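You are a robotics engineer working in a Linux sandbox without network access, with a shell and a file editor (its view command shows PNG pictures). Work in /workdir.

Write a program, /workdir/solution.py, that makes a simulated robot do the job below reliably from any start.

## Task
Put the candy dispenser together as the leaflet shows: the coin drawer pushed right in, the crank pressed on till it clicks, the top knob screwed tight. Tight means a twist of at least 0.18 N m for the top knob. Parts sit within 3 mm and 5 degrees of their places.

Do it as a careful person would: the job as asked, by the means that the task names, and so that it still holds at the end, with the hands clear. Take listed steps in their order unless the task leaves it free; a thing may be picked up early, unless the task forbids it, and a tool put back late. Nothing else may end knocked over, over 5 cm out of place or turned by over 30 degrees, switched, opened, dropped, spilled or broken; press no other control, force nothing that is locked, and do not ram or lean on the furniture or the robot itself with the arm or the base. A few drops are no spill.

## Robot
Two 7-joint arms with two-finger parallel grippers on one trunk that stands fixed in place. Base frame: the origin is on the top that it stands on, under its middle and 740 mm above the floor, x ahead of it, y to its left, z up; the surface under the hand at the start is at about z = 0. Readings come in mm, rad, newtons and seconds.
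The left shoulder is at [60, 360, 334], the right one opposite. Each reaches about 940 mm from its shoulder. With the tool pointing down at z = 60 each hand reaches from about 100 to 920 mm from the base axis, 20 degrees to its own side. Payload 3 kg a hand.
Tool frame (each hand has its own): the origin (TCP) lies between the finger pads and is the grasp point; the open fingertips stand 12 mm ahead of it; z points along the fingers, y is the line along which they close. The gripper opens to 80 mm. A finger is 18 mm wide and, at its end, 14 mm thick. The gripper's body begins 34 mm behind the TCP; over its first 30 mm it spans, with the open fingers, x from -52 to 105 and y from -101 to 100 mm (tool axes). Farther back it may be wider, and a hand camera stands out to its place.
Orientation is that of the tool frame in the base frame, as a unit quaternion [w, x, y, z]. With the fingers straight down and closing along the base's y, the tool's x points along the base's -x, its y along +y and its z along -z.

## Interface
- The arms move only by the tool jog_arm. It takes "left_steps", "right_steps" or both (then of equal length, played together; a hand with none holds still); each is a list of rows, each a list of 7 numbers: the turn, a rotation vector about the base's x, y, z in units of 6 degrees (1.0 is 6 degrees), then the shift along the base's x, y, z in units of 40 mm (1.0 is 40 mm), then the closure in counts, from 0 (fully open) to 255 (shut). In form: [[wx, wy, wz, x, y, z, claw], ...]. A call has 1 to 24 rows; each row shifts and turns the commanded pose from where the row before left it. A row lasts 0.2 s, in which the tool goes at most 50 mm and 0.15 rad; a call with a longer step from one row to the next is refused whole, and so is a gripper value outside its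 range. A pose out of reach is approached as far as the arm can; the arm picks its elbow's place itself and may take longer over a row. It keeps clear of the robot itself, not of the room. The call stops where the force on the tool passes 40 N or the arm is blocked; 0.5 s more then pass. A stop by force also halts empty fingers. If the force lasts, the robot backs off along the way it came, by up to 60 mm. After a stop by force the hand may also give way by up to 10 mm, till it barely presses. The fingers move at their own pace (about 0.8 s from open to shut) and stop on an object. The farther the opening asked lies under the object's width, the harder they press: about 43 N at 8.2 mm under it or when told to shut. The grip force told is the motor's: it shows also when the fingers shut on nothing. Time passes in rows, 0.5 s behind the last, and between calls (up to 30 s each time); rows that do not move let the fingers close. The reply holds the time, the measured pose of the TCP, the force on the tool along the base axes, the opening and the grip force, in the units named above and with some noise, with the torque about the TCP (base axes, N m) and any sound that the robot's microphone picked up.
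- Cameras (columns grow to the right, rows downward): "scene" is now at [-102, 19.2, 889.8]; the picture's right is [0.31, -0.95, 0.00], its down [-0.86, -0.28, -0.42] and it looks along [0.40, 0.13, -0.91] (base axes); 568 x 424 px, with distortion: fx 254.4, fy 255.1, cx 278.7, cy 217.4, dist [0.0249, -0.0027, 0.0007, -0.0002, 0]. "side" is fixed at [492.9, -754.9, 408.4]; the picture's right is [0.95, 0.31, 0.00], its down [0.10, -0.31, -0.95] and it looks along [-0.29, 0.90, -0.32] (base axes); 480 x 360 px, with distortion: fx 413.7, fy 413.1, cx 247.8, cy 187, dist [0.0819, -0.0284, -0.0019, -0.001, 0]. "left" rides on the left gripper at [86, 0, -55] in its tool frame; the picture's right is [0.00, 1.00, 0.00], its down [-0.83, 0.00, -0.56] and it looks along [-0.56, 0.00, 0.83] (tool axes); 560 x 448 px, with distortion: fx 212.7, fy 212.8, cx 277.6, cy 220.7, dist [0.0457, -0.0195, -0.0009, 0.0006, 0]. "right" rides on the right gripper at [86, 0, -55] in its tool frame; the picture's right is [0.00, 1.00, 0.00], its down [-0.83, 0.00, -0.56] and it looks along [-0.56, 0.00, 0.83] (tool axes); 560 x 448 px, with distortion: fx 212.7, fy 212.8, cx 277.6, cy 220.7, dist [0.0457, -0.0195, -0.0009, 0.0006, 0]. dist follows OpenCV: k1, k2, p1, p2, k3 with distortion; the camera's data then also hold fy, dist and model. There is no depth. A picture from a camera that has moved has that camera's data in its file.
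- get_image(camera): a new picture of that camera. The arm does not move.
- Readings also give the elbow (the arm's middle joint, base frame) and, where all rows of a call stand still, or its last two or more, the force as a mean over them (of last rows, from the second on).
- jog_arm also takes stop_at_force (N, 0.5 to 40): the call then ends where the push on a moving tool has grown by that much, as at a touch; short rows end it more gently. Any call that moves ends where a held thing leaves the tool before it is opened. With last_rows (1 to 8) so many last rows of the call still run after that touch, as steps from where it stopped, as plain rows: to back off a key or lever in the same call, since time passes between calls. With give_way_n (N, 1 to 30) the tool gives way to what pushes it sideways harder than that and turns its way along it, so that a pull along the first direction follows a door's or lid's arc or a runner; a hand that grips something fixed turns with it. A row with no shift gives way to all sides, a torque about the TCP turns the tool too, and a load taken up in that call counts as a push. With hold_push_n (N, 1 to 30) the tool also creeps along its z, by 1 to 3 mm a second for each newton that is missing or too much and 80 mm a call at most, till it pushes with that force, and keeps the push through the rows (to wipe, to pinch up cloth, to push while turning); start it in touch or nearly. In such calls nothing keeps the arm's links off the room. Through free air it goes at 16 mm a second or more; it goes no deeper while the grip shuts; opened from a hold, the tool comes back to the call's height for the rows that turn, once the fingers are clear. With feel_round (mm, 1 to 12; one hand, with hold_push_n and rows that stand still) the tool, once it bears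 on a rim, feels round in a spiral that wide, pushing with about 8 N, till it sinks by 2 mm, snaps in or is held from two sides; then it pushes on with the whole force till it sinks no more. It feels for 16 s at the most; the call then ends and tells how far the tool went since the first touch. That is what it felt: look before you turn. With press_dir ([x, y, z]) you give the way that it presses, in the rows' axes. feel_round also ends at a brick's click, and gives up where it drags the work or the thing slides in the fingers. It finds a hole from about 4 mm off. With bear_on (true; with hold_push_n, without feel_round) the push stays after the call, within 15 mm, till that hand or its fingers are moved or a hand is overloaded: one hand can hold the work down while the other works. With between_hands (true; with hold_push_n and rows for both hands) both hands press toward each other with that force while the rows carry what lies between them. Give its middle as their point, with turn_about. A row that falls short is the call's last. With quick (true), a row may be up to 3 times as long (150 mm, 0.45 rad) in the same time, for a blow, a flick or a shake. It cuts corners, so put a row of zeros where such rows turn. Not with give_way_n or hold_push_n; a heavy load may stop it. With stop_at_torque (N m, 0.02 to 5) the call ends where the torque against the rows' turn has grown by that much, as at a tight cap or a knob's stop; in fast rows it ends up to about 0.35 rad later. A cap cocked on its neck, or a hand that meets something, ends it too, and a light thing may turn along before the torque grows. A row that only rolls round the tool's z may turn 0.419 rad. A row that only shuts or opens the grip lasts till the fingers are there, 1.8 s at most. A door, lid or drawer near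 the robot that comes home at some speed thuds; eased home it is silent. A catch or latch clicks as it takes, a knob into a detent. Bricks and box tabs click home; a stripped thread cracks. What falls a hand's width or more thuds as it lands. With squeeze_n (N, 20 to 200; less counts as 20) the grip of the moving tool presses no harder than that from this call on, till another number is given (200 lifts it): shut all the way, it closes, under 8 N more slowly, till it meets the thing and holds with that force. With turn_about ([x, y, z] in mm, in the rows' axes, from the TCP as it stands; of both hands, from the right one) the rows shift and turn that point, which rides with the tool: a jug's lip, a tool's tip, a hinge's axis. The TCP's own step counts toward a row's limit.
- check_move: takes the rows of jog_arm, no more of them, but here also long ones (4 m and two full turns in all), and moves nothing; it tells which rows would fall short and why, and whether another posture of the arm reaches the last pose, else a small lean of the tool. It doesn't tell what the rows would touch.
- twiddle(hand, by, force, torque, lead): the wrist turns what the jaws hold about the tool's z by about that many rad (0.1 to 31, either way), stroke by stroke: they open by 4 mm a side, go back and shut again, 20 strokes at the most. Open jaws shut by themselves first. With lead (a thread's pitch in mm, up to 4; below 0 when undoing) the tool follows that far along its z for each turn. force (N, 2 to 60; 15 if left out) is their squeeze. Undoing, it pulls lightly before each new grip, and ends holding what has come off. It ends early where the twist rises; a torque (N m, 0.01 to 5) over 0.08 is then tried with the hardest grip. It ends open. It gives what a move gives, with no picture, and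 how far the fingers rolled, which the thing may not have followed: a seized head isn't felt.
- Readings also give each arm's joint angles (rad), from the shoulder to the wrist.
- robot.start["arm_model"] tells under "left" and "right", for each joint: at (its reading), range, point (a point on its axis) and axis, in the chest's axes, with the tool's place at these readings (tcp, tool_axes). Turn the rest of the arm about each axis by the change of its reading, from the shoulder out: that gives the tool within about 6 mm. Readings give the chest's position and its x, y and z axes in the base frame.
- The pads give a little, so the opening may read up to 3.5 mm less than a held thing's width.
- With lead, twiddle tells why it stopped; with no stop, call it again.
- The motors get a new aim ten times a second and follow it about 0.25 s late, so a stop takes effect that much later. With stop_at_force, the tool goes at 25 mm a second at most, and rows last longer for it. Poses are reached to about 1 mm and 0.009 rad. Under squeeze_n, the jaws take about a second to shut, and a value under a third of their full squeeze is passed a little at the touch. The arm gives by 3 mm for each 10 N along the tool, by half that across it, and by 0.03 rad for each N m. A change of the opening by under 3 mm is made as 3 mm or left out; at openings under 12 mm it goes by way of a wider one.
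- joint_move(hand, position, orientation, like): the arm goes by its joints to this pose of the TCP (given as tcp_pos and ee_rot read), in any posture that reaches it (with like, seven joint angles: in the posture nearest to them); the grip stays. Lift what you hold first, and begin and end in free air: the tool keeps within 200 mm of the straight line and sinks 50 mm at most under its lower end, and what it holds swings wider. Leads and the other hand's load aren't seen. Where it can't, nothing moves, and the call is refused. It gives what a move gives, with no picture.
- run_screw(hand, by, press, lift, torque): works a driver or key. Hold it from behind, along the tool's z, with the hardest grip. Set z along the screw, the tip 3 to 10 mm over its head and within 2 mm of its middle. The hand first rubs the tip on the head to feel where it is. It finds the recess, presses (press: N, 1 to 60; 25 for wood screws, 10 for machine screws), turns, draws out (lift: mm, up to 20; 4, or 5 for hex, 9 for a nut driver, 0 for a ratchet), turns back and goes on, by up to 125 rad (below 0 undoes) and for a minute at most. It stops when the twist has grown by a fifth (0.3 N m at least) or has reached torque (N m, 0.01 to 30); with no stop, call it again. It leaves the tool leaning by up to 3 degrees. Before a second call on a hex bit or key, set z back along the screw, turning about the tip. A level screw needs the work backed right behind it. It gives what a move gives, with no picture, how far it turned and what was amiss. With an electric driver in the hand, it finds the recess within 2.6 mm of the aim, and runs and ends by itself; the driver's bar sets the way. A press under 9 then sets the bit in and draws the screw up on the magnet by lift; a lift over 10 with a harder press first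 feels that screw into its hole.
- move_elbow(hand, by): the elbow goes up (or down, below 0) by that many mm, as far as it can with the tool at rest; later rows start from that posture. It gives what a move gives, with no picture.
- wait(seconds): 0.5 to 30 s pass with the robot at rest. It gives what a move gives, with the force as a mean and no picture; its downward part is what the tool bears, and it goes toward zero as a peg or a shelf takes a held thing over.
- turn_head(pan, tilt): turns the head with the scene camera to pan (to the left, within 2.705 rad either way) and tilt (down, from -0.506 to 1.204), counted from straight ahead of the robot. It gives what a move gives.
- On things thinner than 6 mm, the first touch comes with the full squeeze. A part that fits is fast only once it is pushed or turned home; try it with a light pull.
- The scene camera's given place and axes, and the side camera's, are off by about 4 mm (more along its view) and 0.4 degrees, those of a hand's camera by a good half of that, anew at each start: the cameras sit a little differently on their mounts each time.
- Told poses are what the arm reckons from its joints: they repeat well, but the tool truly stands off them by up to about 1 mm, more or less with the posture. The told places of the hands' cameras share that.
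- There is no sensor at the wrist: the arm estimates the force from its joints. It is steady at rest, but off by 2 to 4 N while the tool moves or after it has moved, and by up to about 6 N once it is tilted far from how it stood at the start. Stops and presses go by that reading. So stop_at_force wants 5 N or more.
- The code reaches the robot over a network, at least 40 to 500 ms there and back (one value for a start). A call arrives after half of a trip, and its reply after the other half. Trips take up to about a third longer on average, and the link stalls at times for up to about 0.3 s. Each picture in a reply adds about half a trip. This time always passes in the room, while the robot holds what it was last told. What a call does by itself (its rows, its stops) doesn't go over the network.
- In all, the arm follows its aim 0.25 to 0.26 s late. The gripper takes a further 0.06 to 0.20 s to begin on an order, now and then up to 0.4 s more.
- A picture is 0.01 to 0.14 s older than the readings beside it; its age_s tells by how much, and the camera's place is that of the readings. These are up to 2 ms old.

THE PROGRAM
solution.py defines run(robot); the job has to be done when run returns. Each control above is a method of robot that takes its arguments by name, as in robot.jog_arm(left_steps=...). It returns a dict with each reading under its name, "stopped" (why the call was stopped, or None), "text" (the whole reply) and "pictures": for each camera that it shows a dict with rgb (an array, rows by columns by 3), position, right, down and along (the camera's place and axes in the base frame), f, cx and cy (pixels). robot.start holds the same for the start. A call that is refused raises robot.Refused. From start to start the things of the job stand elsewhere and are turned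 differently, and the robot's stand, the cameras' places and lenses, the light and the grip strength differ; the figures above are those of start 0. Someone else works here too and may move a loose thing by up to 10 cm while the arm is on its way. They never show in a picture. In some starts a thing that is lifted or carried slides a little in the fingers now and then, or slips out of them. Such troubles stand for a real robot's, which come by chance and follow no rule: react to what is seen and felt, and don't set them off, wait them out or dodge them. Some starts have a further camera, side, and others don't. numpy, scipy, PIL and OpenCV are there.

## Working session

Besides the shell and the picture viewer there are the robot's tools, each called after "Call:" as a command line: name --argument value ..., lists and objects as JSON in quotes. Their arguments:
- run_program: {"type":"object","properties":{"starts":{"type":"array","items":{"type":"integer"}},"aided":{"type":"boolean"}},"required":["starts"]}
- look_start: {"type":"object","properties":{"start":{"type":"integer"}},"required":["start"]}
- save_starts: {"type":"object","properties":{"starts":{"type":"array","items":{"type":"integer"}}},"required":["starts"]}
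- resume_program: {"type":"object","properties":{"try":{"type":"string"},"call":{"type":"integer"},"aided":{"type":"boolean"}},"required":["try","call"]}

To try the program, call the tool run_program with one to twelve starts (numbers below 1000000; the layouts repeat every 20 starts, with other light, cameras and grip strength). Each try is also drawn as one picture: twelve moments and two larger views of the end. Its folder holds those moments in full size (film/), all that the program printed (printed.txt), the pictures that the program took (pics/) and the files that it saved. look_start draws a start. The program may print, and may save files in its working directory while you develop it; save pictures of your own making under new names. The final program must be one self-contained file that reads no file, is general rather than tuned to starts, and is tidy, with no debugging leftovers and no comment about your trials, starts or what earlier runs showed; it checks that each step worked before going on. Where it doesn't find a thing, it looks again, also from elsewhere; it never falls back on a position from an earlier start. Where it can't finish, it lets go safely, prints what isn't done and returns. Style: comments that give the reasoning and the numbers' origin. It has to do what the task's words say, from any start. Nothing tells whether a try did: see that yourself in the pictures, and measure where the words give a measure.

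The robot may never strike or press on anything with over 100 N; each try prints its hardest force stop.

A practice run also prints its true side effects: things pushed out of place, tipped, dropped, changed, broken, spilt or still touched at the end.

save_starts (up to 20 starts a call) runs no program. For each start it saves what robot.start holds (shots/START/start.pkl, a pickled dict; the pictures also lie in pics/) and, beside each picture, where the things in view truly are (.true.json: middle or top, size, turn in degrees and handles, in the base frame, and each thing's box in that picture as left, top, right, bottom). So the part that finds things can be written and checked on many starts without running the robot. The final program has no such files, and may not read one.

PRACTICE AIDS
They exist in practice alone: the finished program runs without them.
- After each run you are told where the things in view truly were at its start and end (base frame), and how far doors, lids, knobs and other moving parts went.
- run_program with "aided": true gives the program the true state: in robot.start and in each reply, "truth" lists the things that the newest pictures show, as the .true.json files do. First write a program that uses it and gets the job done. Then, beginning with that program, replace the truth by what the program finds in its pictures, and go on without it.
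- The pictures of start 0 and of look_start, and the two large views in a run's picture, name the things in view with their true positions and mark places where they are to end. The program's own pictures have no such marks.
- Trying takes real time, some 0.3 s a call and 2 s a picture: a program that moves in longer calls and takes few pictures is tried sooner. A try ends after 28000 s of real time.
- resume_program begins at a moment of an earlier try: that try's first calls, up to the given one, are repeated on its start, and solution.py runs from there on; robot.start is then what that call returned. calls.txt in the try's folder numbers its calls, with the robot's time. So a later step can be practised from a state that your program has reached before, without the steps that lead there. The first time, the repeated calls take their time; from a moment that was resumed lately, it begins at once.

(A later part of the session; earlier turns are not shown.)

```bash
cd /workdir && cat src/40_motion.py src/50_rig.py
```

```text
# ---------------------------------------------------------------------------
# Planning and making moves
# ---------------------------------------------------------------------------

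SAFE_HEIGHT = 320.0   # nothing on the table, the finished dispenser included, is higher than 290 mm

# mm a row of 0.2 s. A touch at 10 mm/s jolts with up to 40 N, so nothing is met faster.
FAST, BRISK, SLOW, CREEP = 42.0, 24.0, 8.0, 1.5
NO_LOAD = np.zeros((0, 4))


def sample_ways(ways):
    """Poses along ways that have equally many corners: an array of ways by poses."""
    corners = np.array(ways)
    samples = [corners[:, 0]]
    for start, end in zip(corners.swapaxes(0, 1), corners.swapaxes(0, 1)[1:]):
        shift, swing = (end - start)[:, :3, 3], turn_vector(end[:, :3, :3] @ start[:, :3, :3].swapaxes(1, 2))
        count = math.ceil(max(np.linalg.norm(shift, axis=1).max() / 45.0, np.linalg.norm(swing, axis=1).max() / 0.3, 0.1))
        for share in np.arange(1, count + 1) / count:
            samples.append(start.copy())
            samples[-1][:, :3, 3] += share * shift
            samples[-1][:, :3, :3] = turn(share * swing) @ start[:, :3, :3]
    return np.stack(samples, 1)


def place_balls(tools, balls):
    return tools[..., None, :3, 3] + balls[:, :3] @ np.swapaxes(tools[..., :3, :3], -1, -2)


def load_balls(name, frame):
    """The balls that cover a part at that pose."""
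    balls = PARTS[name].balls
    return np.column_stack([carry(frame, balls[:, :3]), balls[:, 3]])


def overhead(tool, load=NO_LOAD):
    """The pose straight above at which the hand and its load clear everything on the table."""
    balls = np.concatenate([hand_balls(80.0), load])
    lowest = (carry(tool, balls[:, :3])[:, 2] - balls[:, 3]).min()
    return shifted(tool, max(SAFE_HEIGHT - lowest, 0.0) * UP)


class Plan:
    """A way for an arm, with the postures along it. `index` tells which of the ways offered it is."""

    def __init__(self, arm, index, way, path, cost):
        self.arm, self.index, self.way, self.path, self.cost = arm, index, way, path, cost
        self.grip = self.twin = self.goal = None   # what the way is for; set by whoever offered it


class Arm:
    def __init__(self, rig, name):
        self.rig, self.name = rig, name
        self.chain = Chain(rig.reply, name)
        self.mount = MOUNT
        self.set_gap(self.gap)
        self.holds, self.held = None, None   # the name of what it holds, and that thing's pose in the tool frame
        self.width, self.came_from = 0.0, None   # the opening with which that was taken, and where it lay
        self.way_back = []                   # poses that lead back to free air, should a step fail
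        self.barred = []                     # postures that the robot would not go to in the present step

    def reading(self, key):
        return np.array(self.rig.reply[f"{self.name}_{key}"], float)

    @property
    def tool(self):
        return pose(self.reading("tcp_pos"), Rotation.from_quat(np.roll(self.reading("ee_rot"), -1)).as_matrix())

    @property
    def joints(self):
        return self.reading("joint angles")

    @property
    def gap(self):
        return float(self.reading("finger_gap"))

    @property
    def force(self):
        return self.reading("wrist_force")

    @property
    def load(self):
        return load_balls(self.holds, self.held) if self.holds in PARTS else NO_LOAD

    @property
    def aloft(self):
        return apart(self.tool, overhead(self.tool, self.load))[0] < 25.0

    @property
    def other(self):
        return next(arm for arm in self.rig.arms if arm is not self)

    def balls(self, joints=None):
        """The centres and radii of the balls that cover the arm, its hand and its load."""
        joints = self.joints if joints is None else joints
        hand = np.concatenate([hand_balls(self.gap), self.load])
        centres = [self.chain.balls(joints)[0], place_balls(self.chain.frames(joints)[0][0], hand)]
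        return np.concatenate(centres), np.concatenate([Chain.SIZES, hand[:, 3]])

    # The margins below allow for the coarse balls and for things being known to about 5 mm.

    def hand_room(self, tools, gap, load, blocks):
        """How much room the hand has at these poses."""
        hand = np.concatenate([hand_balls(gap), load])
        centres = place_balls(tools, hand)
        margin = np.full(len(hand), 7.0)
        margin[:6] = margin[len(hand) - len(load):] = 3.0
        body = slice(6, len(hand) - len(load))
        over_table = (centres[..., body, 2] - hand[body, 3]).min(-1)
        return np.min([room_left(centres, hand[:, 3] + margin, blocks), 10.0 * over_table,
                       room_left(centres, hand[:, 3] + 3.0, self.rig.fixed)], 0)

    def berth(self, tools, gap):
        """How far the hand stays out of what the robot shuns. It gives the fingertips 5 mm more."""
        hand = hand_balls(gap)[:-3]
        return ball_gap(place_balls(tools, hand), hand[:, 3] + 5.0 * (np.arange(len(hand)) < 2), *self.rig.shunned)

    def link_room(self, joints, gap, load, blocks, other):
        """How much room the links have in these postures, and the hand against the links of both arms."""
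        links, sizes = self.chain.balls(joints), Chain.SIZES
        hand = np.concatenate([hand_balls(gap), load])
        centres = place_balls(self.chain.frames(joints)[0], hand)
        moving, wrist = slice(Chain.SHOULDER.stop, None), Chain.WRIST
        return np.min([
            room_left(links[:, moving], sizes[moving] + 12.0, blocks),
            room_left(links[:, 6:], sizes[6:] + 5.0, self.rig.fixed),
            (links[..., 2] - sizes).min(1) - 15.0,
            ball_gap(centres, hand[:, 3], links[:, Chain.UPPER], sizes[Chain.UPPER]) - 8.0,
            ball_gap(links[:, wrist], sizes[wrist], links[:, Chain.SHOULDER], sizes[Chain.SHOULDER]) - 5.0,
            ball_gap(np.concatenate([links, centres], 1), np.concatenate([sizes, hand[:, 3]]), *other) - 15.0], 0)

    def plans(self, ways, gap, load, blocks, other, tall=(), here=False):
        """Those of the ways that the arm can follow, the best first; with `here`, from its present posture.

        The whole arm keeps off `blocks` and the balls `other`; only the hand may come close to `tall`.
        """
        poses = sample_ways(ways)
        hand_room, berth = self.hand_room(poses, gap, load, blocks).min(1), self.berth(poses, gap).min(1)
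        blocks = blocks + list(tall)
        open_ways = np.flatnonzero((hand_room >= 0) & (berth > -2.0))
        if not len(open_ways):
            return []
        seeds = [self.joints[None] if here else np.vstack([self.joints, self.chain.seeds(poses[k, -1, :3, 3])])
                 for k in open_ways]
        index = np.repeat(open_ways, [len(group) for group in seeds])
        joints = np.concatenate(seeds)
        # The posture is chosen where the way is deepest, and followed back to the beginning.
        order = list(range(poses.shape[1]))
        if not here:
            deepest = int(np.argmin(poses[open_ways[0], :, 2, 3]))
            joints = self.chain.solve(poses[index, deepest], joints, 24, ease=0.15)[0]
            for step in order[deepest::-1]:
                joints = self.chain.solve(poses[index, step], joints, 2)[0]
        path, room = np.zeros((len(index), 0, 7)), hand_room[index]
        slack, freedom = np.full(len(index), 9.0), np.full(len(index), 9.0)
        for step in order:
            joints, error, free = self.chain.solve(poses[index, step], joints, 2)
            slack = np.minimum(slack, np.minimum(joints - self.chain.low, self.chain.high - joints).min(1))
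            freedom = np.minimum(freedom, free)
            room = np.minimum(room, self.link_room(joints, gap, load, blocks, other))
            keep = (error < 0.01) & (slack > 0.06) & (freedom > 0.07) & (room >= 0)
            path = np.concatenate([path, joints[:, None]], 1)
            index, path, joints, slack, freedom, room = (
                item[keep] for item in (index, path, joints, slack, freedom, room))
            if not len(index):
                return []
        cost = (2.0 * np.maximum(1 - room / 30.0, 0) ** 2 + 3.0 * np.maximum(1 - slack / 0.45, 0) ** 2
                + 3.0 * np.maximum(1 - freedom / 0.25, 0) ** 2 + 0.08 * np.linalg.norm(path[:, 0] - self.joints, axis=1)
                + np.maximum(10.0 - berth[index], 0.0) ** 2 / 20.0)
        found = []
        for k in np.argsort(cost):
            known = any(plan.index == index[k] and np.abs(plan.path[0] - path[k, 0]).max() < 0.6 for plan in found)
            if not known and not self.is_barred(path[k]):
                found.append(Plan(self, int(index[k]), ways[index[k]], path[k], float(cost[k])))
        return found

    def is_barred(self, path):
        return any(np.abs(path[-1] - joints).max() < 0.25 for joints in self.barred)

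    def row(self, shift=(0.0, 0.0, 0.0), swing=(0.0, 0.0, 0.0)):
        return [*(np.array(swing) / (6 * DEG)).tolist(), *(np.array(shift) / 40.0).tolist(), self.claw]

    def rows(self, start, end, pace):
        shift, swing = end[:3, 3] - start[:3, 3], turn_vector(end[:3, :3] @ start[:3, :3].T)
        count = max(1, math.ceil(max(np.linalg.norm(shift) / pace,
                                     np.linalg.norm(swing) / min(0.14, max(pace / 250.0, 0.02)))))
        return [self.row(shift / count, swing / count)] * count

    def jog(self, rows, **options):
        """Play the rows; tells why they were stopped, or None."""
        for first in range(0, len(rows), 24):
            self.rig.call("jog_arm", **{f"{self.name}_steps": rows[first:first + 24]}, **options)
            if self.rig.reply["stopped"]:
                break
        return self.rig.reply["stopped"]

    def follow(self, *goals, pace=FAST, rest=0, gently=0.0):
        """Go through the poses on straight lines, slowly for the first `gently` mm.

        `rest` rows at the end let the arm come to rest.
        """
        rows, start = [], self.tool
        if gently:
            start = between(start, goals[0], min(gently / max(apart(start, goals[0])[0], 1.0), 1.0))
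            rows = self.rows(self.tool, start, SLOW)
        for goal in goals:
            rows += self.rows(start, goal, pace) + [self.row()]   # a still row keeps the corner from being cut
            start = goal
        stopped = self.jog(rows[:-1] + [self.row()] * rest)
        distance, angle = apart(self.tool, start)
        if stopped or distance > 12.0 or angle > 0.1:
            raise Trouble(f"the {self.name} hand did not get where it was sent")

    def advance(self, goal, **options):
        """Go on to a pose, and remember the way back."""
        if apart(self.tool, goal)[0] > 5.0:
            self.way_back.insert(0, self.tool)
            self.follow(goal, **options)

    def settle(self, goal, pace=SLOW):
        """Go to a pose as exactly as the joints' friction allows."""
        self.follow(goal, pace=pace, rest=2)
        owed = np.zeros(3)   # the corrections that the hand has not followed
        for _ in range(3):
            if np.all(np.less(apart(self.tool, goal), (0.6, 0.006))):
                break
            self.follow(goal, pace=pace, rest=2)
            owed += (goal - self.tool)[:3, 3]
            if np.linalg.norm(owed) > 1.8:   # it bears on something, and would jump once that is gone
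                self.jog([self.row(-owed)])
                break

    def feel(self, shift, force, pace):
        """Creep by `shift` till something is met; tells whether it was."""
        return bool(self.jog(self.rows(pose(), pose(shift), pace) + [self.row()], stop_at_force=force))

    def creep(self, goal, force=6.0, pace=CREEP):
        """Creep to a pose; gives how far short of it something was met, or 0.

        The force reading wavers by 4 N, so a touch counts only once it comes twice at the same place.
        """
        short = math.inf
        for _ in range(5):
            if not self.feel(goal[:3, 3] - self.tool[:3, 3], force, pace):
                return 0.0
            before, short = short, apart(self.tool, goal)[0]
            if before - short < 1.0:
                break
        return short

    def set_gap(self, gap):
        """The opening to take on during the next move."""
        self.claw = float(np.clip(255.0 * (1 - gap / 80.0), 0.0, 255.0))

    def grip(self, gap):
        self.set_gap(gap)
        self.jog([self.row()])

    def seize(self, name, width):
        """Shut the jaws on a thing of that width; tells whether they did. The pads give by up to 3.5 mm."""
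        self.grip(0.0)
        if max(width - 5.0, 1.5) < self.gap < width + 3.0:
            self.holds, self.width = name, self.gap
        return self.holds == name

    def relax(self, way):
        """Ease a push that way. The arm is springy, and would jump ahead as the jaws open."""
        self.jog([self.row()] * 4, hold_push_n=4.0, press_dir=way.tolist())

    def release(self):
        self.holds = None
        self.grip(self.gap + 18.0)

    def postures(self, goals):
        """The postures that the arm will pass when it follows these poses."""
        path = [self.joints[None]]
        for goal in sample_ways([[self.tool, *goals]])[0]:
            path.append(self.chain.solve(goal, path[-1], 2)[0])
        return np.concatenate(path)

    def back_off(self):
        """Go back the way that the hand came, and up till it clears everything."""
        way = self.way_back + [overhead((self.way_back or [self.tool])[-1], self.load)]
        if max(apart(self.tool, stop)[0] for stop in way) > 5.0:
            self.rig.make_room(self, self.postures(way))
            legs = list(zip([self.tool, *way], way))
            try:
                self.follow(*way, gently=24.0)
            finally:   # should it stop on the way, what lies behind it is not gone again
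                detours = [sum(apart(self.tool, end)[0] for end in leg) - apart(*leg)[0] for leg in legs]
                self.way_back = way[np.argmin(detours):]
        self.way_back = []

    def can_follow(self, goals):
        """Whether the robot itself expects to get along these poses."""
        poses = [self.tool, *goals]
        rows = [self.row(end[:3, 3] - start[:3, 3], turn_vector(end[:3, :3] @ start[:3, :3].T))
                for start, end in zip(poses, poses[1:])]
        return "would fall short" not in self.rig.robot.check_move(**{f"{self.name}_steps": rows})["text"]

    def free_room(self, joints):
        """How much room the whole arm has in these postures."""
        tools, blocks = self.chain.frames(joints)[0], self.rig.blocks()
        return np.min([self.hand_room(tools, self.gap, self.load, blocks), self.berth(tools, self.gap) + 12.0,
                       self.link_room(joints, self.gap, self.load, blocks, self.other.balls())], 0)

    def routes(self, goal):
        """Postures to pass on the way to `goal` such that the arm keeps well clear of everything, the best first."""
        start = self.joints
        random = np.random.default_rng(0).normal(size=(120, 7)) * np.linspace(0.0, 0.7, 120)[:, None]
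        vias = np.clip((start + goal) / 2 + random, self.chain.low + 0.2, self.chain.high - 0.2)
        share = np.linspace(0.0, 1.0, 14)[:, None]
        paths = np.concatenate([start + share * (vias[:, None] - start), goal + share[::-1] * (vias[:, None] - goal)], 1)
        room = self.free_room(paths.reshape(-1, 7)).reshape(len(vias), -1)
        tools = self.chain.frames(paths.reshape(-1, 7))[0][:, :3, 3].reshape(len(vias), -1, 3)
        # Near its ends the way needs no more room than they have themselves.
        wanted = np.minimum(np.minimum(room[0, 0] + 150 * np.abs(paths - start).max(2),
                                       room[0, -1] + 150 * np.abs(paths - goal).max(2)) - 3.0, 22.0)
        ends = tools[0, [0, -1]]
        within = (tools > np.minimum(ends.min(0), [150, -650, 330]) - 40) & (tools < np.maximum(ends.max(0), [700, 650, 750]) + 40)
        length = np.linalg.norm(vias - start, axis=1) + np.linalg.norm(vias - goal, axis=1)
        good = np.flatnonzero((room >= wanted).all(1) & within.all((1, 2)))
        return [vias[k] if k else None for k in good[np.argsort(length[good])]]

    def swing(self, goal):
        """Go straight in the joints. joint_move allows only so much of an arc, so a wide one is halved."""
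        tools = self.chain.frames(self.joints + np.linspace(0.0, 1.0, 11)[:, None] * (goal - self.joints))[0]
        places = tools[:, :3, 3]
        chord = places[0] + np.linspace(0.0, 1.0, 11)[:, None] * (places[-1] - places[0])
        if np.linalg.norm(places - chord, axis=1).max() > 150.0 or places[:, 2].min() < chord[:, 2].min() - 35.0:
            self.swing((self.joints + goal) / 2)
            self.swing(goal)
            return
        self.rig.call("joint_move", hand=self.name, position=places[-1].tolist(), like=goal.tolist(),
                      orientation=np.roll(Rotation.from_matrix(tools[-1, :3, :3]).as_quat(), 1).tolist())
        if self.rig.reply["stopped"] or np.abs(self.joints - goal).max() > 0.5:
            raise Trouble(f"the {self.name} arm did not get where it was sent")

    def travel(self, goal):
        """Go to a posture through free air; tells whether that was possible."""
        for attempt in range(4):
            if np.abs(self.joints - goal).max() < 0.02:
                return True
            routes = self.routes(goal)
            if len(routes) <= attempt:
                return False
            try:
                if routes[attempt] is not None:
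                    self.swing(routes[attempt])
                self.swing(goal)
                return True
            except self.rig.robot.Refused:
                log("refused", self.name)  #DBG
                continue   # the robot's own check is stricter in places: take another route
        return False

    def parkings(self):
        """Postures that hold the hand high beside the work, with the shoulder turned every way."""
        side = np.sign(self.chain.points[0, 1])
        goal = tool_pose([290.0, side * 640.0, 470.0], -side * 130 * DEG)
        turns = np.linspace(-2.4, 2.4, 13)
        seeds = np.array([[first, -0.5 * math.cos(first + 0.9), -0.9 - first, 2.3, 0.0, 1.3, 0.0] for first in turns])
        joints, error, _ = self.chain.solve(goal, np.clip(seeds, self.chain.low, self.chain.high), 30)
        slack = np.minimum(joints - self.chain.low, self.chain.high - joints).min(1)
        return joints[(error < 0.01) & (slack > 0.2)]

    def look(self):
        view = View(self.rig.picture(self.name), self.tool @ self.mount, self.tool, self.gap)
        return view.past(np.column_stack(self.other.balls()))

    def past_load(self, view):
        """The view with what the hand holds counted as being in the way."""
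        return view.past(load_balls(self.holds, view.tool @ self.held)) if self.holds in PARTS else view


class Rig:
    """The robot, and what it knows of the table."""

    def __init__(self, robot):
        self.robot, self.reply = robot, robot.start
        self.arms = [Arm(self, hand) for hand in HANDS]
        self.fixed = robot_blocks([arm.chain for arm in self.arms])
        self.shunned = shunned_balls([arm.chain for arm in self.arms])
        self.table = None   # the corners of its top
        self.places = {}    # the poses of the base, the leaflet and the loose parts
        self.built = []     # the parts that have been put on the base
        self.missing = {}   # things that must be found anew, should a step fail, and where to look first
        self.sounds = ""
        self.setbacks = 0   # in the present step
        self.random = np.random.default_rng(0)

    def call(self, name, **arguments):
        self.reply = getattr(self.robot, name)(**arguments)
        self.sounds += " ".join(line for line in self.reply["text"].splitlines() if line.startswith("heard"))
        for arm in self.arms:
            told = f"{arm.name} hand): the held thing left" in self.reply["text"]
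            if arm.holds and (told or arm.gap < arm.width / 2):
                self.missing[arm.holds], arm.holds = arm.tool[:3, 3], None
                raise Trouble("it slipped out of the fingers")

    def clicked(self):
        return "snap" in self.sounds or "click" in self.sounds

    def picture(self, camera):
        return self.robot.get_image(camera=camera)["pictures"][camera]

    def on_table(self, points, margin):
        return depth_within(self.table, points) > margin

    def base_blocks(self, frame):
        blocks = [block(frame, (48, 48), 9, 100), block(frame, radius=54, top=135), block(frame, radius=7, top=270),
                  block(frame, (12, 30), 2, 95, (74, 0))]   # the drawer's handle and the crank
        if "globe" in self.built:
            blocks += [block(frame, radius=62, top=205), block(frame, radius=47, top=245),
                       block(frame, radius=15, top=285)]
        return blocks

    def blocks_of(self, name):
        frame = self.places[name]
        if name == "base":
            return self.base_blocks(frame)
        if name == "leaflet":   # 420 x 193 x 265 mm; its face leans back from its front edge
            return [block(frame, (210, 96.5 - 14 * k), 0, 53 * (k + 1), (0, 14 * k)) for k in range(5)]
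        balls = load_balls(name, frame)
        middle = (balls[:, :2].min(0) + balls[:, :2].max(0)) / 2
        radius = (np.linalg.norm(balls[:, :2] - middle, axis=1) + balls[:, 3]).max()
        return [block(pose([*middle, 0.0]), radius=radius, top=(balls[:, 2] + balls[:, 3]).max())]

    def blocks(self, near=()):
        """What stands on the table, but for the things in `near`. Till the tall ones are found, they may be anywhere."""
        rows = [row for name in self.places if name not in near for row in self.blocks_of(name)]
        if "base" not in self.places or "leaflet" not in self.places:
            rows.append(block(pose([430.0, 0.0, 0.0]), (290, 750), 0, 270))
        return rows

    def plans(self, ways, arms=None, **options):
        """Plans for either arm, the best first. The other arm is taken to get out of the way, but for its shoulder."""
        found = []
        for arm in arms or self.arms:
            found += arm.plans(ways, other=(arm.other.chain.points[1:2], np.array([75.0])), **options)
        return sorted(found, key=lambda plan: plan.cost)

    def make_room(self, arm, path):
        """Get the other arm out of the way of these postures; tells whether it is."""
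        other, swept = arm.other, [arm.balls(joints) for joints in path]
        centres, radii = np.array([balls[0] for balls in swept]), swept[0][1]

        def room(joints):
            return ball_gap(centres, radii, *other.balls(joints)).min()

        if room(other.joints) < 60.0 and other.aloft:
            parkings = other.parkings()
            merit = [min(room(joints), 60.0) - 5 * np.abs(joints - other.joints).max() for joints in parkings]
            for k in np.argsort(merit)[::-1][:3]:
                if room(parkings[k]) > 15.0 and other.travel(parkings[k]):
                    break
        return room(other.joints) > 15.0

    def bring(self, arm, goal):
        """Bring an arm to a posture, if need be after the other has made room for its swing."""
        swing = arm.joints + np.linspace(0.0, 1.0, 12)[:, None] * (goal - arm.joints)
        return arm.travel(goal) or (self.make_room(arm, swing) and arm.travel(goal))

    def begin(self, plans):
        """Bring an arm to the beginning of the best of the plans that can be carried out.

        After a setback the choice is shaken up, so that the same thing is not tried over and over.
        """
        plans = sorted(plans, key=lambda plan: plan.cost + 0.7 * self.setbacks * self.random.random())
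        for plan in itertools.islice((plan for plan in plans if not plan.arm.is_barred(plan.path)), 10):
            if self.make_room(plan.arm, plan.path) and self.bring(plan.arm, plan.path[0]) and plan.arm.can_follow(plan.way):
                return plan
            log("barred", plan.arm.name, plan.way[-1][:3, 3], plan.path[0], dump=plan)  #DBG
            plan.arm.barred.append(plan.path[-1])
        raise Trouble("no arm can get there")

    def park(self, arm):
        parkings = arm.parkings()
        return any(arm.travel(parkings[k]) for k in np.argsort(np.abs(parkings - arm.joints).max(1))[:3])
```

```bash
cd /workdir && cat src/60_survey.py src/70_grips.py src/75_plans.py
```

```text
# ---------------------------------------------------------------------------
# Looking over the table
# ---------------------------------------------------------------------------

EYE_HEIGHT = 445.0   # from here a hand's camera covers about 900 x 550 mm, at 2 mm a pixel
FIRST_VIEWS = ((380.0, -470.0), (380.0, 470.0), (380.0, 150.0), (380.0, -150.0))
FURTHER_VIEWS = ((230.0, -190.0), (230.0, 190.0), (560.0, 300.0), (560.0, -300.0), (200.0, 600.0), (200.0, -600.0))


def title_of(name):
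    return PARTS[name].title if name in PARTS else name


def view_from(rig, place, heading=math.pi):
    """A picture straight down from above `place`, clearest towards `heading`; None if no arm gets there."""
    eye = np.array([*place[:2], EYE_HEIGHT])
    offsets = np.array([0, 1, -1, 2, -2, 3, -3, 4, -4, 6]) * 30 * DEG
    tools = [tool_pose([0.0, 0.0, 0.0], heading + offset, 34 * DEG) for offset in offsets]   # the camera's own slant
    plans = rig.plans([[shifted(tool, eye - (tool @ MOUNT)[:3, 3])] for tool in tools],
                      [arm for arm in rig.arms if not arm.holds], gap=80.0, load=NO_LOAD, blocks=rig.blocks())
    for plan in plans:
        plan.cost += 0.6 * abs(offsets[plan.index]) + 0.002 * np.linalg.norm((plan.arm.chain.points[1] - eye)[:2])
    try:
        arm = rig.begin(plans).arm
    except Trouble:
        return None
    if np.linalg.norm((arm.other.tool[:3, 3] - eye)[:2]) < 480.0:
        rig.park(arm.other)
    arm.grip(80.0)
    return arm.look()


def square_up(views, guess):
    """The base's pose from a rough place, but for which of its sides is the front."""
    fits = [fit(views, square_edges, pose(guess[:3, 3], spin(angle * DEG)), [15.0, 15.0, 0.0, 0.0, 0.0, 0.2],
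                reach=(14, 9, 6, 4, 2.5, 1.5, 1.5)) for angle in (0, 22, 45, 67)]
    return max(fits, key=lambda found: found.support)


def redness(views, side):
    """How red that side of the base is where the front has its chrome plate; None if it does not show."""
    points = carry(side, [(57.0, y, z) for y in range(-20, 21, 5) for z in range(42, 86, 5)])
    red = seen = 0.0
    for view in views:
        pixels = view.pixels(points)
        weight = np.maximum(unit(view.eye - points) @ side[:3, 0] - 0.1, 0.0) * view.inside(pixels) * ~view.hidden(points)
        red += (weight * view.sample(pixels[None], colour_kinds(view)["red"])[0]).mean()
        seen += weight.mean()
    return red / seen if seen > 0.05 else None


def find_front(rig, views):
    """Turn the base's frame to its front, the one side that is not red. Sides that do not show are looked at."""
    sides = [rig.places["base"] @ twin for twin in spins(4)]
    looked = []
    while True:
        reds = [redness(views, side) for side in sides]
        unseen = [k for k, red in enumerate(reds) if red is None]
        fronts = [k for k, red in enumerate(reds) if red is not None and red < 0.5] or unseen
        log("front", reds)  #DBG
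        if len(fronts) == 1:
            rig.places["base"] = sides[fronts[0]]
            return
        # The side away from the robot is the easier one to get before.
        left = sorted(set(fronts) - set(looked), key=lambda k: -sides[k][0, 0])
        if not left:
            raise Trouble("the base's front does not show")
        looked.append(left[0])
        view = view_from(rig, carry(sides[left[0]], 190.0 * AHEAD), bearing(-sides[left[0]][:3, 0]))
        views = views + [view] * (view is not None)


def locate(rig, views, names, bounds=WORKSPACE):
    """Note the places of those things that show clearly. Gives the best guesses for the others."""
    maps = Maps(views, bounds)
    maps.hide(rig.fixed)
    if rig.table is None:
        rig.table = maps.table()
    maps.hide([row for name in rig.places if name not in names for row in rig.blocks_of(name)])
    allowed, doubts = rig.on_table(maps.cells, 10.0), {}
    for name in (name for name in PATTERNS if name in names):
        found = maps.find(name, allowed)
        log("find", name, found.support, at=(name, found.frame))  #DBG
        if found.support < CLEAR[name]:
            doubts[name] = found.frame
            continue
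        rig.places[name] = square_up(views, found.frame).frame if name == "base" else found.frame
        maps.hide(rig.blocks_of(name))
    return doubts


def search(rig, names, first):
    """Find these things from above the places `first`; then from above the best guesses, and from all over the table."""
    views, visited, missing = [], [], list(names)
    further = [place for place in FIRST_VIEWS + FURTHER_VIEWS if place not in first]
    next_places = list(first)
    while missing:
        if not next_places:
            raise Trouble(f"the {title_of(missing[0])} is not to be found")
        visited += next_places
        views += [view for view in (view_from(rig, place) for place in next_places) if view]
        doubts = locate(rig, views, missing) if views else dict.fromkeys(missing)
        missing = list(doubts)
        guesses = [tuple(frame[:2, 3]) for frame in doubts.values() if frame is not None and len(visited) < 16]
        guesses = [place for place in guesses if min(math.dist(place, other) for other in visited) > 70.0]
        next_places, further = (guesses[:1], further) if guesses else (further[:2], further[2:])
    if "base" in names:
        find_front(rig, views)


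def find_again(rig, name):
    search(rig, [name], [tuple(rig.missing[name][:2])])
    del rig.missing[name]


def check_place(rig, view, name):
    """See that neither the part has been moved, nor a tall one into the hand's way. Tells whether the part shows."""
    middle = rig.places[name][:3, 3]
    bounds = middle[:2] + np.array([[-190.0], [190.0]])
    near = [other for other in {name, "globe"} & set(rig.places) if apart(rig.places[other], rig.places[name])[0] < 300.0]
    before = dict(rig.places)
    doubts = locate(rig, [view], near, bounds)
    moved = [other for other in near if all(np.any(np.greater(apart(before[other] @ twin, rig.places[other]), (14.0, 0.35)))
                                            for twin in PARTS[other].twins)]
    rig.places = before | {other: rig.places[other] for other in moved}
    if moved:
        raise Trouble(f"the {title_of(moved[0])} has been moved")
    return name not in doubts


def measure_base(rig, views):
    """The base's pose from close views."""
    spread, reach = [5.0, 5.0, 0.7, 0.0, 0.0, 0.1], (9, 6, 4, 2.5, 1.5, 1.5)
    found = fit(views, base_edges, rig.places["base"], spread, reach)
    if found.support < 0.45:
        found = best_fit(views, base_edges, rig.places["base"], spread, apart_by=7.0, reach=reach)
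    log("base", found.support, found.count, at=("base", found.frame))  #DBG
    if found.support < 0.25 or found.count < 40:
        rig.missing["base"] = rig.places["base"][:3, 3]
        raise Trouble("the base is not where it was")
    rig.places["base"] = shifted(found.frame, -found.frame[2, 3] * UP)   # its height is known better than it is seen
    return rig.places["base"]


def survey(rig):
    """Find out where the hands' cameras truly sit, and where everything is."""
    for arm in rig.arms:
        arm.mount = true_mount(rig.reply["pictures"][arm.name], arm.gap).frame
    for arm in rig.arms:
        arm.follow(shifted(overhead(arm.tool), 70.0 * UP))
    search(rig, list(PATTERNS), FIRST_VIEWS)


# ---------------------------------------------------------------------------
# How each part is held, and the way that it takes to its seat
# ---------------------------------------------------------------------------

HOVER = 65.0   # mm over a grip from which the hand's camera has the whole part in view
ROD_OPENING = 44.0
THREADED = ("wheel", "guard", "dome", "knob")   # these have a hub, whose bore leaves the rod 0.3 mm a side
LEANS = (-33 * DEG, 53 * DEG)   # beyond these, the camera or the hand's back meets the table


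class Grip:
    """The tool's pose in the part's frame, the opening to come with, and the width between the pads."""

    def __init__(self, tool, opening, width, cost=0.0):
        self.tool, self.opening, self.width, self.cost = tool, opening, width, cost


def over(point, floor, heading, lean):
    """A tool pose above `point` whose fingers' lowest corner (9 x 12.3 mm from the TCP) is at height `floor`."""
    return tool_pose([*point, floor + 12.3 * math.cos(lean) + 9.0 * abs(math.sin(lean))], heading, lean)


def crank_grips(frame):
    """Across the ends of its bar, so that the pads line it up. The leans are those that it has on the pin."""
    grips, middle = [], carry(frame, 21.3 * AHEAD)
    for twin in PARTS["crank"].twins:
        for lean in (33, 41, 60):
            tool = frame @ twin @ tool_pose([0.0, 0.0, 0.0], math.pi, lean * DEG)
            if tool[2, 2] < 0.0 and LEANS[0] < math.asin(tool[2, 0]) < LEANS[1]:
                tool = over(middle[:2], max(middle[2] - 11.0, 1.2), bearing(tool[:3, 0]), math.asin(tool[2, 0]))
                grips.append(Grip(inverse(frame) @ tool, 70.0, 46.0))
    return grips


def round_grips(name, leans):
    """Rings are taken by their wall: they are wider than the jaws open, and the gasket would squash."""
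    radius, floor, opening, width = {
        "wheel": (0.0, 10.5, 50.0, 22.0), "guard": (0.0, 4.0, 50.0, 22.0), "gasket": (44.5, 1.2, 32.0, 7.0),
        "globe": (0.0, 99.4, 80.0, 66.0), "ring": (37.6, 4.0, 30.0, 6.0), "dome": (0.0, 16.5, 56.0, 27.0),
        "knob": (0.0, 8.0, 56.0, 27.0)}[name]
    headings = (-90, 90) if radius else range(0, 120, 15) if name in ("wheel", "guard") else (0,)
    grips = [Grip(over((radius, 0.0), floor, heading * DEG, lean * DEG), opening, width)
             for heading in headings for lean in leans]
    if len(leans) > 1 and name in THREADED:
        # Close to an obstacle, a hub can be had with more lean, a little higher up, by the pads' lowest corners.
        grips += [Grip(over(-short * level(heading * DEG)[:2], max(floor, least), heading * DEG, lean * DEG), opening, width, 1.5)
                  for heading in headings for lean, short, least in ((-38, 0.0, 12.5), (57, 5.0, 8.5))]
    return grips


def seating_grips(name, frame):
    """The grips with which the part, lying at `frame`, can be brought to its seat.

    The rod is longer than the fingers. With a lean of over 45 degrees it passes between the
    hand's body and its camera, so whatever has to go far down the rod is held that way.
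    """
    if name == "drawer":
        return [Grip(over((19.0, 0.0), 1.8, math.pi, 45 * DEG), 44.0, 15.0)]
    if name == "crank":
        return crank_grips(frame)
    return round_grips(name, (47,) if name in ("wheel", "guard", "gasket") else (0,))


def fetching_grips(name, frame):
    """The grips that are good enough to move the part to another place on the table."""
    leans = (-27, -14, 0, 15, 30, 42, 51)
    if name == "drawer":     # by its handle, across its tray, or by its back wall
        holds = [((17.0, 0.0), 1.8, 0, 44.0, 15.0), ((-20.0, 0.0), 3.0, 0, 80.0, 58.0), ((-53.0, 0.0), 6.0, 90, 24.0, 3.0)]
    elif name == "crank":    # by the ends of its bar, or across one of them
        middle, _, height = carry(resting(frame), 21.3 * AHEAD)
        holds = [((middle, 0.0), max(height - 9.0, 1.2), 0, 70.0, 46.0)]
        holds += [((middle, side * 19.0), max(height - 9.0, 1.2), 90, 40.0, 13.0) for side in (-1, 1)]
    else:
        return round_grips(name, leans)
    to_part = inverse(resting(frame))
    return [Grip(to_part @ over(point, floor, (heading + side) * DEG, lean * DEG), opening, width, cost=0.4 * k)
            for k, (point, floor, heading, opening, width) in enumerate(holds) for side in (0, 180) for lean in leans
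            # Fingers on the drawer's handle must not lean over its front plate.
            if not (name == "drawer" and k == 0 and lean * math.cos(side * DEG) > 16)]


def resting(frame):
    """The same height and tilt, but at the origin, with the y axis (which is level) along y."""
    return pose(frame[2, 3] * UP, spin(math.pi / 2 - bearing(frame[:3, 1])) @ frame[:3, :3])


# How high over its seat a part is let go: where the rod would reach the hand, or a finger the base.
LET_GO = {"wheel": 72.0, "guard": 56.0, "gasket": 2.5, "globe": 0.0, "ring": 3.0, "dome": 0.0, "knob": 0.0}


def route(name):
    """The part's poses in the base's frame, from where it waits while the base is measured to where it is let go."""
    seat = PARTS[name].seat
    if name == "drawer":   # the hand's back would meet the base on the last 22 mm
        return [shifted(seat, [66.0, 0.0, 35.0]), shifted(seat, [66.0, 0.0, -seat[2, 3]]),
                shifted(seat, 60.0 * AHEAD), shifted(seat, 22.0 * AHEAD)]
    if name == "crank":
        return [shifted(seat, 50.0 * AHEAD), shifted(seat, 16.0 * AHEAD), seat]
    return [shifted(seat, (ROD_TOP + 20.0 - seat[2, 3]) * UP), shifted(seat, LET_GO[name] * UP)]


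def pick_ways(tool):
    """Straight down to a grip or, for a leaning hand, also along its fingers, under what overhangs."""
    hover, back = shifted(tool, HOVER * UP), tool @ pose(-170.0 * UP)
    ways = [[overhead(hover), overhead(hover), hover, tool]]
    if tool[2, 2] > -0.95:
        ways.append([overhead(back), back, tool @ pose(-HOVER * UP), tool])
    return ways


def lookouts(tool, base):
    """Two poses beside `tool` from which the camera sees the rod past the load, from ways 90 degrees apart."""
    camera = tool @ MOUNT
    ahead = level(bearing(camera[:3, 2]))
    shift = (base[:3, 3] - camera[:3, 3]) * [1.0, 1.0, 0.0] - 50.0 * ahead
    return [shifted(tool, shift + side * 52.0 * np.cross(UP, ahead)) for side in (-1, 1)]


def rod_tools(base, leans):
    """Tool poses on the rod. At this height its end stays 12 mm short of the hand's body."""
    return [tool_pose(carry(base, 246.0 * UP), heading * DEG, lean * DEG)
            for heading in range(0, 360, 30) for lean in leans]


def pushing_tool(base, out):
    """The pose at which the shut fingertips touch the drawer's handle while it is `out` mm short of home."""
    return base @ shifted(PARTS["drawer"].seat, (22.6 + out) * AHEAD) @ seating_grips("drawer", None)[0].tool


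def seat_way(name, base, twin, held):
    """The tool's way when it holds the part at `held` and sets it turned by `twin`."""
    tools = [base @ stop @ twin @ inverse(held) for stop in route(name)]
    if name not in ("drawer", "crank"):
        tools = lookouts(tools[0], base) + tools
    return [overhead(tools[0], load_balls(name, held)), *tools]


# ---------------------------------------------------------------------------
# Choosing the arm, the grip and, where need be, a better place for a part
# ---------------------------------------------------------------------------

def grouped(grips):
    """The grips that come with the same opening, so that they can be planned together."""
    return [[grip for grip in grips if grip.opening == opening] for opening in {grip.opening for grip in grips}]


def pick_plans(rig, name, frame, grips, arms=None):
    """Plans that come down on the part at `frame`, the best first. Each tells its grip."""
    twins = [pose()] if name == "crank" else PARTS[name].twins
    found = []
    for group in grouped(grips):
        offers = [(way, grip) for grip in group for twin in twins for way in pick_ways(frame @ twin @ grip.tool)]
        for plan in rig.plans([way for way, _ in offers], arms, gap=group[0].opening, load=NO_LOAD,
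                              blocks=rig.blocks((name,))):
            plan.grip = offers[plan.index][1]
            plan.cost += plan.grip.cost
            found.append(plan)
    return sorted(found, key=lambda plan: plan.cost)


def holding_plans(rig, work, base):
    """Plans for the other arm to take the rod while the arm of `work` is on the last stretch of its way."""
    swept = [work.arm.balls(joints) for joints in work.path[-3:]]
    worker = tuple(np.concatenate(column) for column in zip(*swept))
    ways = [[overhead(tool @ pose(-60.0 * UP)), tool @ pose(-60.0 * UP), tool] for tool in rod_tools(base, (-25, 0, 30))]
    return work.arm.other.plans(ways, ROD_OPENING, NO_LOAD, rig.blocks(("base", "crank")), worker, rig.base_blocks(base))


def seat_plans(rig, name, base, held, width, arms=None):
    """Plans that bring the part, held at `held`, to its seat. Each tells how the part is turned there."""
    twins = PARTS[name].twins
    found = rig.plans([seat_way(name, base, twin, held) for twin in twins], arms, gap=width + 16.0,
                      load=load_balls(name, held), blocks=rig.blocks((name, "base")), tall=rig.base_blocks(base))
    for plan in found:
        plan.twin = twins[plan.index]
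    if name == "crank":
        found = [plan for arm in rig.arms for plan in [plan for plan in found if plan.arm is arm][:3]]
        for plan in found:
            plan.cost += min((hold.cost for hold in holding_plans(rig, plan, base)), default=math.inf)
        found = sorted((plan for plan in found if plan.cost < math.inf), key=lambda plan: plan.cost)
    return found


def seating_costs(rig, name, frame, base):
    """What it costs to seat the part, for each pair of an arm and a grip that can do it."""
    costs = {}
    for grip in seating_grips(name, frame):
        for plan in seat_plans(rig, name, base, inverse(grip.tool), grip.width)[::-1]:
            costs[plan.arm, grip] = plan.cost
    return costs


def direct_plans(rig, name, frame, costs):
    """Plans that pick the part up at `frame` such that it can be seated without a change of grip."""
    found = []
    for arm in rig.arms:
        for plan in pick_plans(rig, name, frame, [grip for user, grip in costs if user is arm], [arm]):
            plan.cost += costs[arm, plan.grip]
            found.append(plan)
    return sorted(found, key=lambda plan: plan.cost)


def free_spots(rig, name, near, reserved):
    """Places on the table with room round them and within easy reach, the best first."""
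    spots = np.array([(x, y, 0.0) for x in range(170, 620, 30) for y in range(-540, 541, 30)])
    spots = spots[rig.on_table(spots, 90.0)]
    blocks = rig.blocks((name,)) + rig.fixed + list(reserved)
    size = np.max(np.linalg.norm(PARTS[name].balls[:, :2], axis=1) + PARTS[name].balls[:, 3])
    for_part = room_left(spots[:, None] + 5 * UP, np.array([size]), blocks)
    for_hand = room_left(spots[:, None] + 90 * UP, np.zeros(1), blocks, enough=190.0)
    reach = np.min([np.linalg.norm((spots - arm.chain.points[1])[:, :2], axis=1) for arm in rig.arms], 0)
    merit = (np.minimum(for_part, 50.0) + 0.6 * np.minimum(for_hand, 190.0) - 0.5 * np.maximum(400.0 - reach, 0.0)
             - 0.04 * np.linalg.norm(spots[:, :2] - near[:2], axis=1))
    chosen = []
    for k in np.argsort(-merit):
        if for_part[k] > 18.0 and all(np.linalg.norm(spots[k] - spot) > 65.0 for spot in chosen):
            chosen.append(spots[k])
    return chosen[:14]


def turns_on_table(name, frame, spot):
    """The poses in which the part can be laid down at that spot, as it lies now but turned."""
    count = 12 if name in ("drawer", "crank") else 1
    return [shifted(twin @ resting(frame), spot) for twin in spins(count)]


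def fetch_plans(rig, name, frame, costs, reserved=()):
    """Plans that pick the part up to lay it where a direct plan works. Each tells that pose."""
    picks = {}
    for plan in pick_plans(rig, name, frame, fetching_grips(name, frame)):
        picks.setdefault((plan.arm, plan.grip), plan)
    picks = [plan for arm in rig.arms for plan in [plan for plan in picks.values() if plan.arm is arm][:4]]
    found = []
    for tried, spot in enumerate(free_spots(rig, name, frame[:3, 3], reserved) if picks else []):
        for goal in turns_on_table(name, frame, spot):
            onward = direct_plans(rig, name, goal, costs)
            for pick in picks if onward else []:
                for plan in pick_plans(rig, name, goal, [pick.grip], [pick.arm])[:1]:
                    option = Plan(pick.arm, pick.index, pick.way, pick.path, pick.cost + plan.cost + onward[0].cost)
                    option.grip, option.goal = pick.grip, goal
                    found.append(option)
        if found and min(plan.cost for plan in found) < min(pick.cost for pick in picks) + 1.0 + 0.7 * tried:
            break
    return sorted(found, key=lambda plan: plan.cost)
```

```bash
cd /workdir && cat src/77_station.py src/80_steps.py
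```

```text
# ---------------------------------------------------------------------------
# Where the base is worked on
# ---------------------------------------------------------------------------

BASE_RADIUS = 80.0   # to its corners
BASE_LIFT = 8.0      # it is carried so low that a slip does no harm


class Station:
    """A pose for the base, and the parts that must be moved out of the way first."""

    def __init__(self, frame, hindering, cost):
        self.frame, self.hindering, self.cost = frame, hindering, cost

    def reserved(self, rig):
        """The room that the base needs on its way there, and the hand and wrist before its front."""
        way = [between(rig.places["base"], self.frame, share) for share in np.linspace(0.0, 1.0, 8)]
        return ([block(frame, radius=BASE_RADIUS + 10.0, top=30.0) for frame in way] + rig.base_blocks(self.frame)
                + [block(self.frame, (150, 150), 0, 30.0, (210, 0))])


def picking_cost(rig, name):
    """What it costs to get hold of the part at all. Mostly an upright hand will do."""
    frame, least = rig.places[name], math.inf
    grips = sorted(fetching_grips(name, frame), key=lambda grip: (frame @ grip.tool)[2, 2])
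    for some in (grips[:len(grips) // 7], grips[len(grips) // 7:]):
        if least > 1.5:
            least = min([least] + [plan.cost for plan in pick_plans(rig, name, frame, some)])
    return least


def working_cost(rig, base, hindering=()):
    """How awkward the work is with the base at that pose; infinite if some of it cannot be done."""
    present, cost = rig.places, 0.0
    rig.places = {name: frame for name, frame in present.items() if name not in hindering} | {"base": base}
    try:
        # The gasket goes deepest down the rod and the globe is the bulkiest: where they can be seated, all can.
        for name in ("drawer", "crank", "gasket", "globe"):
            if name in present and cost < math.inf:
                cost += min(seating_costs(rig, name, present[name], base).values(), default=math.inf)
        for name, frame in rig.places.items():
            if name in PARTS and apart(frame, base)[0] < 230.0 and cost < math.inf:
                cost += 0.3 * picking_cost(rig, name)
    finally:
        rig.places = present
    return cost


def stations(rig):
    """Stations at which a hand can get before the base's front, the most promising first."""
    present = rig.places["base"][:3, 3]
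    spots = np.array([present] + [(x, y, 0.0) for x in range(210, 600, 25) for y in range(-500, 501, 25)])
    spots = spots[rig.on_table(spots, 130.0) & (np.linalg.norm(spots - present, axis=1) < 420.0)]
    ways = present + np.linspace(0.0, 1.0, 16)[:, None] * (spots[:, None] - present)
    frames = np.array([[shifted(twin, spot) for twin in spins(24)] for spot in spots])
    held = inverse(seating_grips("drawer", None)[0].tool)
    tools, load = frames @ route("drawer")[1] @ inverse(held), load_balls("drawer", held)

    def in_the_way(blocks, of_hand=True):
        room = room_left(ways[:, :, None], np.array([BASE_RADIUS]), blocks)
        # The base may stand close to a thing where it is, so long as it moves away from it.
        blocked = (room < np.minimum(room[:, :1] - 1.0, 10.0)).any(1) | (room[:, -1] < 15.0)
        return blocked[:, None] | (of_hand & (rig.arms[0].hand_room(tools, 32.0, load, blocks) < 8.0))

    fixed = rig.blocks(("base", *PARTS))
    costs = np.where(in_the_way(fixed + rig.fixed) | ~rig.on_table(tools[..., :3, 3], 20.0), math.inf,
                     np.linalg.norm(spots - present, axis=1)[:, None] / 200.0)
    hinders = {name: in_the_way(rig.blocks_of(name), name != "drawer") for name in rig.places if name in PARTS}
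    for name, hindered in hinders.items():
        costs[hindered] += 2.0 + 0.3 * picking_cost(rig, name)
    order = [k for k in zip(*np.unravel_index(np.argsort(costs, None), costs.shape)) if costs[k] < math.inf]
    found = {}
    for first in range(0, len(order), 300):
        batch = order[first:first + 300]
        if len(found) > 60 and costs[batch[0]] > sorted(found.values())[30]:
            break
        for plan in rig.plans([[tools[k]] for k in batch], gap=32.0, load=load, blocks=fixed):
            found.setdefault(batch[plan.index], costs[batch[plan.index]] + 3.0 * plan.cost)
    return [Station(frames[k], [name for name in hinders if hinders[name][k]], costs[k])
            for k in sorted(found, key=found.get)]


def carrying_plans(rig, goal):
    """Plans that take the base by its rod and set it down at `goal`."""
    present, ways = rig.places["base"], []
    for tool in rod_tools(present, (0,)):
        end = goal @ inverse(present) @ tool
        ways.append([overhead(tool), tool, shifted(tool, BASE_LIFT * UP), shifted(end, BASE_LIFT * UP), end, overhead(end)])
    return rig.plans(ways, gap=ROD_OPENING, load=NO_LOAD, blocks=rig.blocks(("base",)))


def best_station(rig, content):
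    """The best station; None if the work costs less than `content` where the base is, or nothing is better."""
    least, best, tried = working_cost(rig, rig.places["base"]), None, []
    log("here", least)  #DBG
    for station in stations(rig) if least > content else []:
        if any(np.all(np.less(apart(station.frame, other), (40.0, 0.3))) for other in tried):
            continue
        tried.append(station.frame)
        plans = carrying_plans(rig, station.frame)
        cost = station.cost + plans[0].cost + working_cost(rig, station.frame, station.hindering) if plans else math.inf
        log("station", station.frame[:2, 3], round(bearing(station.frame[:3, 0]) / DEG), station.hindering, round(station.cost, 1), round(cost, 1))  #DBG
        if cost + 1.0 < least:
            least, best = cost + 1.0, station
        if least < 5.0 + 0.6 * len(tried):
            break
    if least == math.inf:
        raise Trouble("there is no place for the base at which the hands can work")
    return best


# ---------------------------------------------------------------------------
# Taking a part, laying it down, and moving the base
# ---------------------------------------------------------------------------

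def measure_lying(name, views, guess):
    """The pose of a part on the table: only its place and its turn about the upright are open."""
    rest, edges = resting(guess), PARTS[name].edges
    to_part = inverse(rest)
    turns = 0.2 if len(PARTS[name].twins) < 24 else 0.0
    found = best_fit(views, lambda eye, up: edges(carry(to_part, eye), rest[2, :3]).placed(rest), guess @ to_part,
                     [6.0, 6.0, 0.02, 0.0, 0.0, turns], reach=(9, 6, 4, 2.5, 1.5, 1.5))
    return Fit(found.frame @ rest, found.support, found.count)


def measure_held(arm, view):
    """Where the part sits in the hand. Between flat pads it can slide along them and turn about their line."""
    edges, held, to_part = PARTS[arm.holds].edges, arm.held, inverse(arm.held)

    def shape(eye, up):
        return edges(carry(to_part, eye), to_part[:3, :3] @ up).placed(held)

    spread = [1.5, 0.3, 1.5, 0.01, 0.03, 0.01]
    found = fit([view], shape, view.tool, spread, reach=(4, 2.5, 1.5, 1.5))
    starts = [(x, 0.0, z, 0.0, swing, 0.0) for x, z, swing in (
        (4, 0, 0), (-4, 0, 0), (0, 4, 0), (0, -3, 0), (0, 8, 0), (0, 0, 0.15), (0, 0, -0.15), (0, 0, 0.35), (0, 0, -0.35))]
    slid = max((fit([view], shape, nudged(view.tool, np.array(start)), 3 * np.array(spread)) for start in starts),
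               key=lambda other: other.support)
    log("in hand", arm.holds, arm.gap, *[(round(f.support, 2), f.count, (inverse(view.tool) @ f.frame)[:3, 3], turn_vector((inverse(view.tool) @ f.frame)[:3, :3]) / DEG) for f in (found, slid)], at=(arm.holds, view.tool @ held))  #DBG
    if slid.support > found.support + (0.3 if arm.holds == "crank" else 0.15):   # its chrome shows few true edges
        found = slid
    frame = found.frame @ held
    if arm.holds in ("wheel", "guard"):   # a round hub can also roll between them
        frame = fit([view], edges, frame, [0.3, 0.3, 0.3, 0.0, 0.0, 0.2], reach=(9, 6, 4, 2.5, 1.5, 1.5)).frame
    return inverse(view.tool) @ frame


def check_grip(arm, view):
    """Follow a small slide of the part in the fingers; after a large one, its way must be planned anew."""
    held, arm.held = arm.held, measure_held(arm, view)
    if any(np.greater(apart(held, arm.held), (6.0, 0.1))):
        raise Trouble("it slid in the fingers")


def come_down(arm, tool, back=UP):
    """Go on to a pose against the way `back`, the last stretch by feel; gives how far short of it something was met."""
    arm.advance(shifted(tool, 26.0 * unit(back)), pace=1.5 * SLOW, rest=1)
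    arm.way_back.insert(0, arm.tool)
    short = arm.creep(tool, force=8.0, pace=2.5)
    if not short and not arm.holds and apart(arm.tool, tool)[0] > 0.7:
        arm.settle(tool)
    return short


def shut_on(rig, arm, name, grip, tool):
    """Shut the jaws on a part for which `tool` is the exact pose.

    They line it up between them, so the hand's small error counts only along the pads.
    """
    error = inverse(arm.tool) @ tool
    arm.held = pose(error[:3, 3] * [1.0, 0.0, 1.0], turn(turn_vector(error[:3, :3]) * ASIDE)) @ inverse(grip.tool)
    if not arm.seize(name, grip.width):
        raise Trouble("the jaws did not shut on it")
    del rig.places[name], rig.missing[name]


def take(rig, name, plans):
    """Pick the part up by the best of the plans, after a close look. Gives that plan."""
    plan = rig.begin(plans)
    arm, (top, above, hover, tool) = plan.arm, plan.way
    log("take", name, arm.name, "lean", round(math.asin(tool[2, 0]) / DEG), "cost", plan.cost)  #DBG
    arm.set_gap(plan.grip.opening)
    arm.follow(top, rest=2)
    check_place(rig, arm.look(), name)
    rig.missing[name] = rig.places[name][:3, 3]
    arm.advance(above)
    arm.advance(hover, rest=2)
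    view = arm.look()
    found = measure_lying(name, [view], rig.places[name])
    log("lying", name, found.support, found.count, at=(name, found.frame))  #DBG
    if found.support < 0.35 and not check_place(rig, view, name):   # dark edges in shadow show badly
        raise Trouble("it is not where it was")
    back, tool = (hover - tool)[:3, 3], found.frame @ inverse(rig.places[name]) @ tool
    rig.places[name] = arm.came_from = found.frame
    if come_down(arm, tool, back) > 1.0:
        raise Trouble("a finger met something on the way down")
    shut_on(rig, arm, name, plan.grip, tool)
    arm.back_off()
    return plan


def lay_down(rig, arm, goals):
    """Lay what the hand holds on the table, at the first of these poses that it can get to."""
    name = arm.holds
    twins = [pose()] if name == "crank" else PARTS[name].twins
    offers = (rig.plans([way for twin in twins for way in pick_ways(goal @ twin @ inverse(arm.held))], [arm],
                        gap=arm.gap + 20.0, load=NO_LOAD, blocks=rig.blocks()) for goal in goals)
    _, above, hover, tool = rig.begin(next(filter(None, offers), [])).way
    arm.advance(above)
    arm.advance(hover)
    if come_down(arm, shifted(tool, 0.5 * UP), (hover - tool)[:3, 3]) > 14.0:
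        raise Trouble("something lies where it was to be laid down")
    rig.places[name] = tool @ arm.held
    arm.release()
    arm.back_off()


def put_back(rig, arm):
    """Lay what the hand holds where it came from, or else on any free spot."""
    name, frame = arm.holds, arm.came_from
    spots = free_spots(rig, name, frame[:3, 3], Station(rig.places["base"], [], 0.0).reserved(rig))
    goals = [goal for spot in spots for goal in turns_on_table(name, frame, spot)]
    lay_down(rig, arm, [frame] * (rig.setbacks < 3) + goals)


def move_part(rig, name, costs, reserved=()):
    """Lay the part where it can be picked up with a grip that seats it."""
    plan = take(rig, name, fetch_plans(rig, name, rig.places[name], costs, reserved))
    lay_down(rig, plan.arm, [plan.goal])


def pick_up(rig, name):
    """Take the part with a grip that can seat it. Gives the arm."""
    for _ in range(3):
        costs = seating_costs(rig, name, rig.places[name], rig.places["base"])
        plans = direct_plans(rig, name, rig.places[name], costs)
        if plans:
            return take(rig, name, plans).arm
        if costs:
            move_part(rig, name, costs)
        else:
            place_base(rig)
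    raise Trouble("no grip on it would bring it to its seat")


def carry_base(rig, goal):
    """Take the base by its rod and set it down at `goal`."""
    plan = rig.begin(carrying_plans(rig, goal))
    arm, (top, tool, lifted, arrived, end, above_end), planned = plan.arm, plan.way, rig.places["base"]
    arm.set_gap(ROD_OPENING)
    arm.follow(top, rest=2)
    shift = (measure_base(rig, [arm.look()]) - planned)[:3, 3]
    rig.missing["base"] = planned[:3, 3]
    come_down(arm, shifted(tool, shift))
    if not arm.seize("base", 6.0):
        raise Trouble("the jaws did not shut on the base's rod")
    arm.way_back, rig.missing["base"] = [], goal[:3, 3]
    arm.settle(shifted(lifted, shift), pace=SLOW / 2)   # the arm gives under its weight
    arm.follow(arrived, pace=1.5 * SLOW, rest=1)
    arm.follow(end, pace=CREEP)
    rig.places["base"] = goal
    arm.release()
    arm.back_off()
    find_again(rig, "base")   # it may have turned in the grip


def place_base(rig):
    """See that the base stands where the hands can get at its front and over its rod."""
    for content in (5.0, 9.0, 14.0):
        station = best_station(rig, content)
        if station is None:
            return
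        for name in station.hindering:
            move_part(rig, name, seating_costs(rig, name, rig.places[name], station.frame), station.reserved(rig))
        if any(np.greater(apart(station.frame, rig.places["base"]), (10.0, 0.1))):
            carry_base(rig, station.frame)
```

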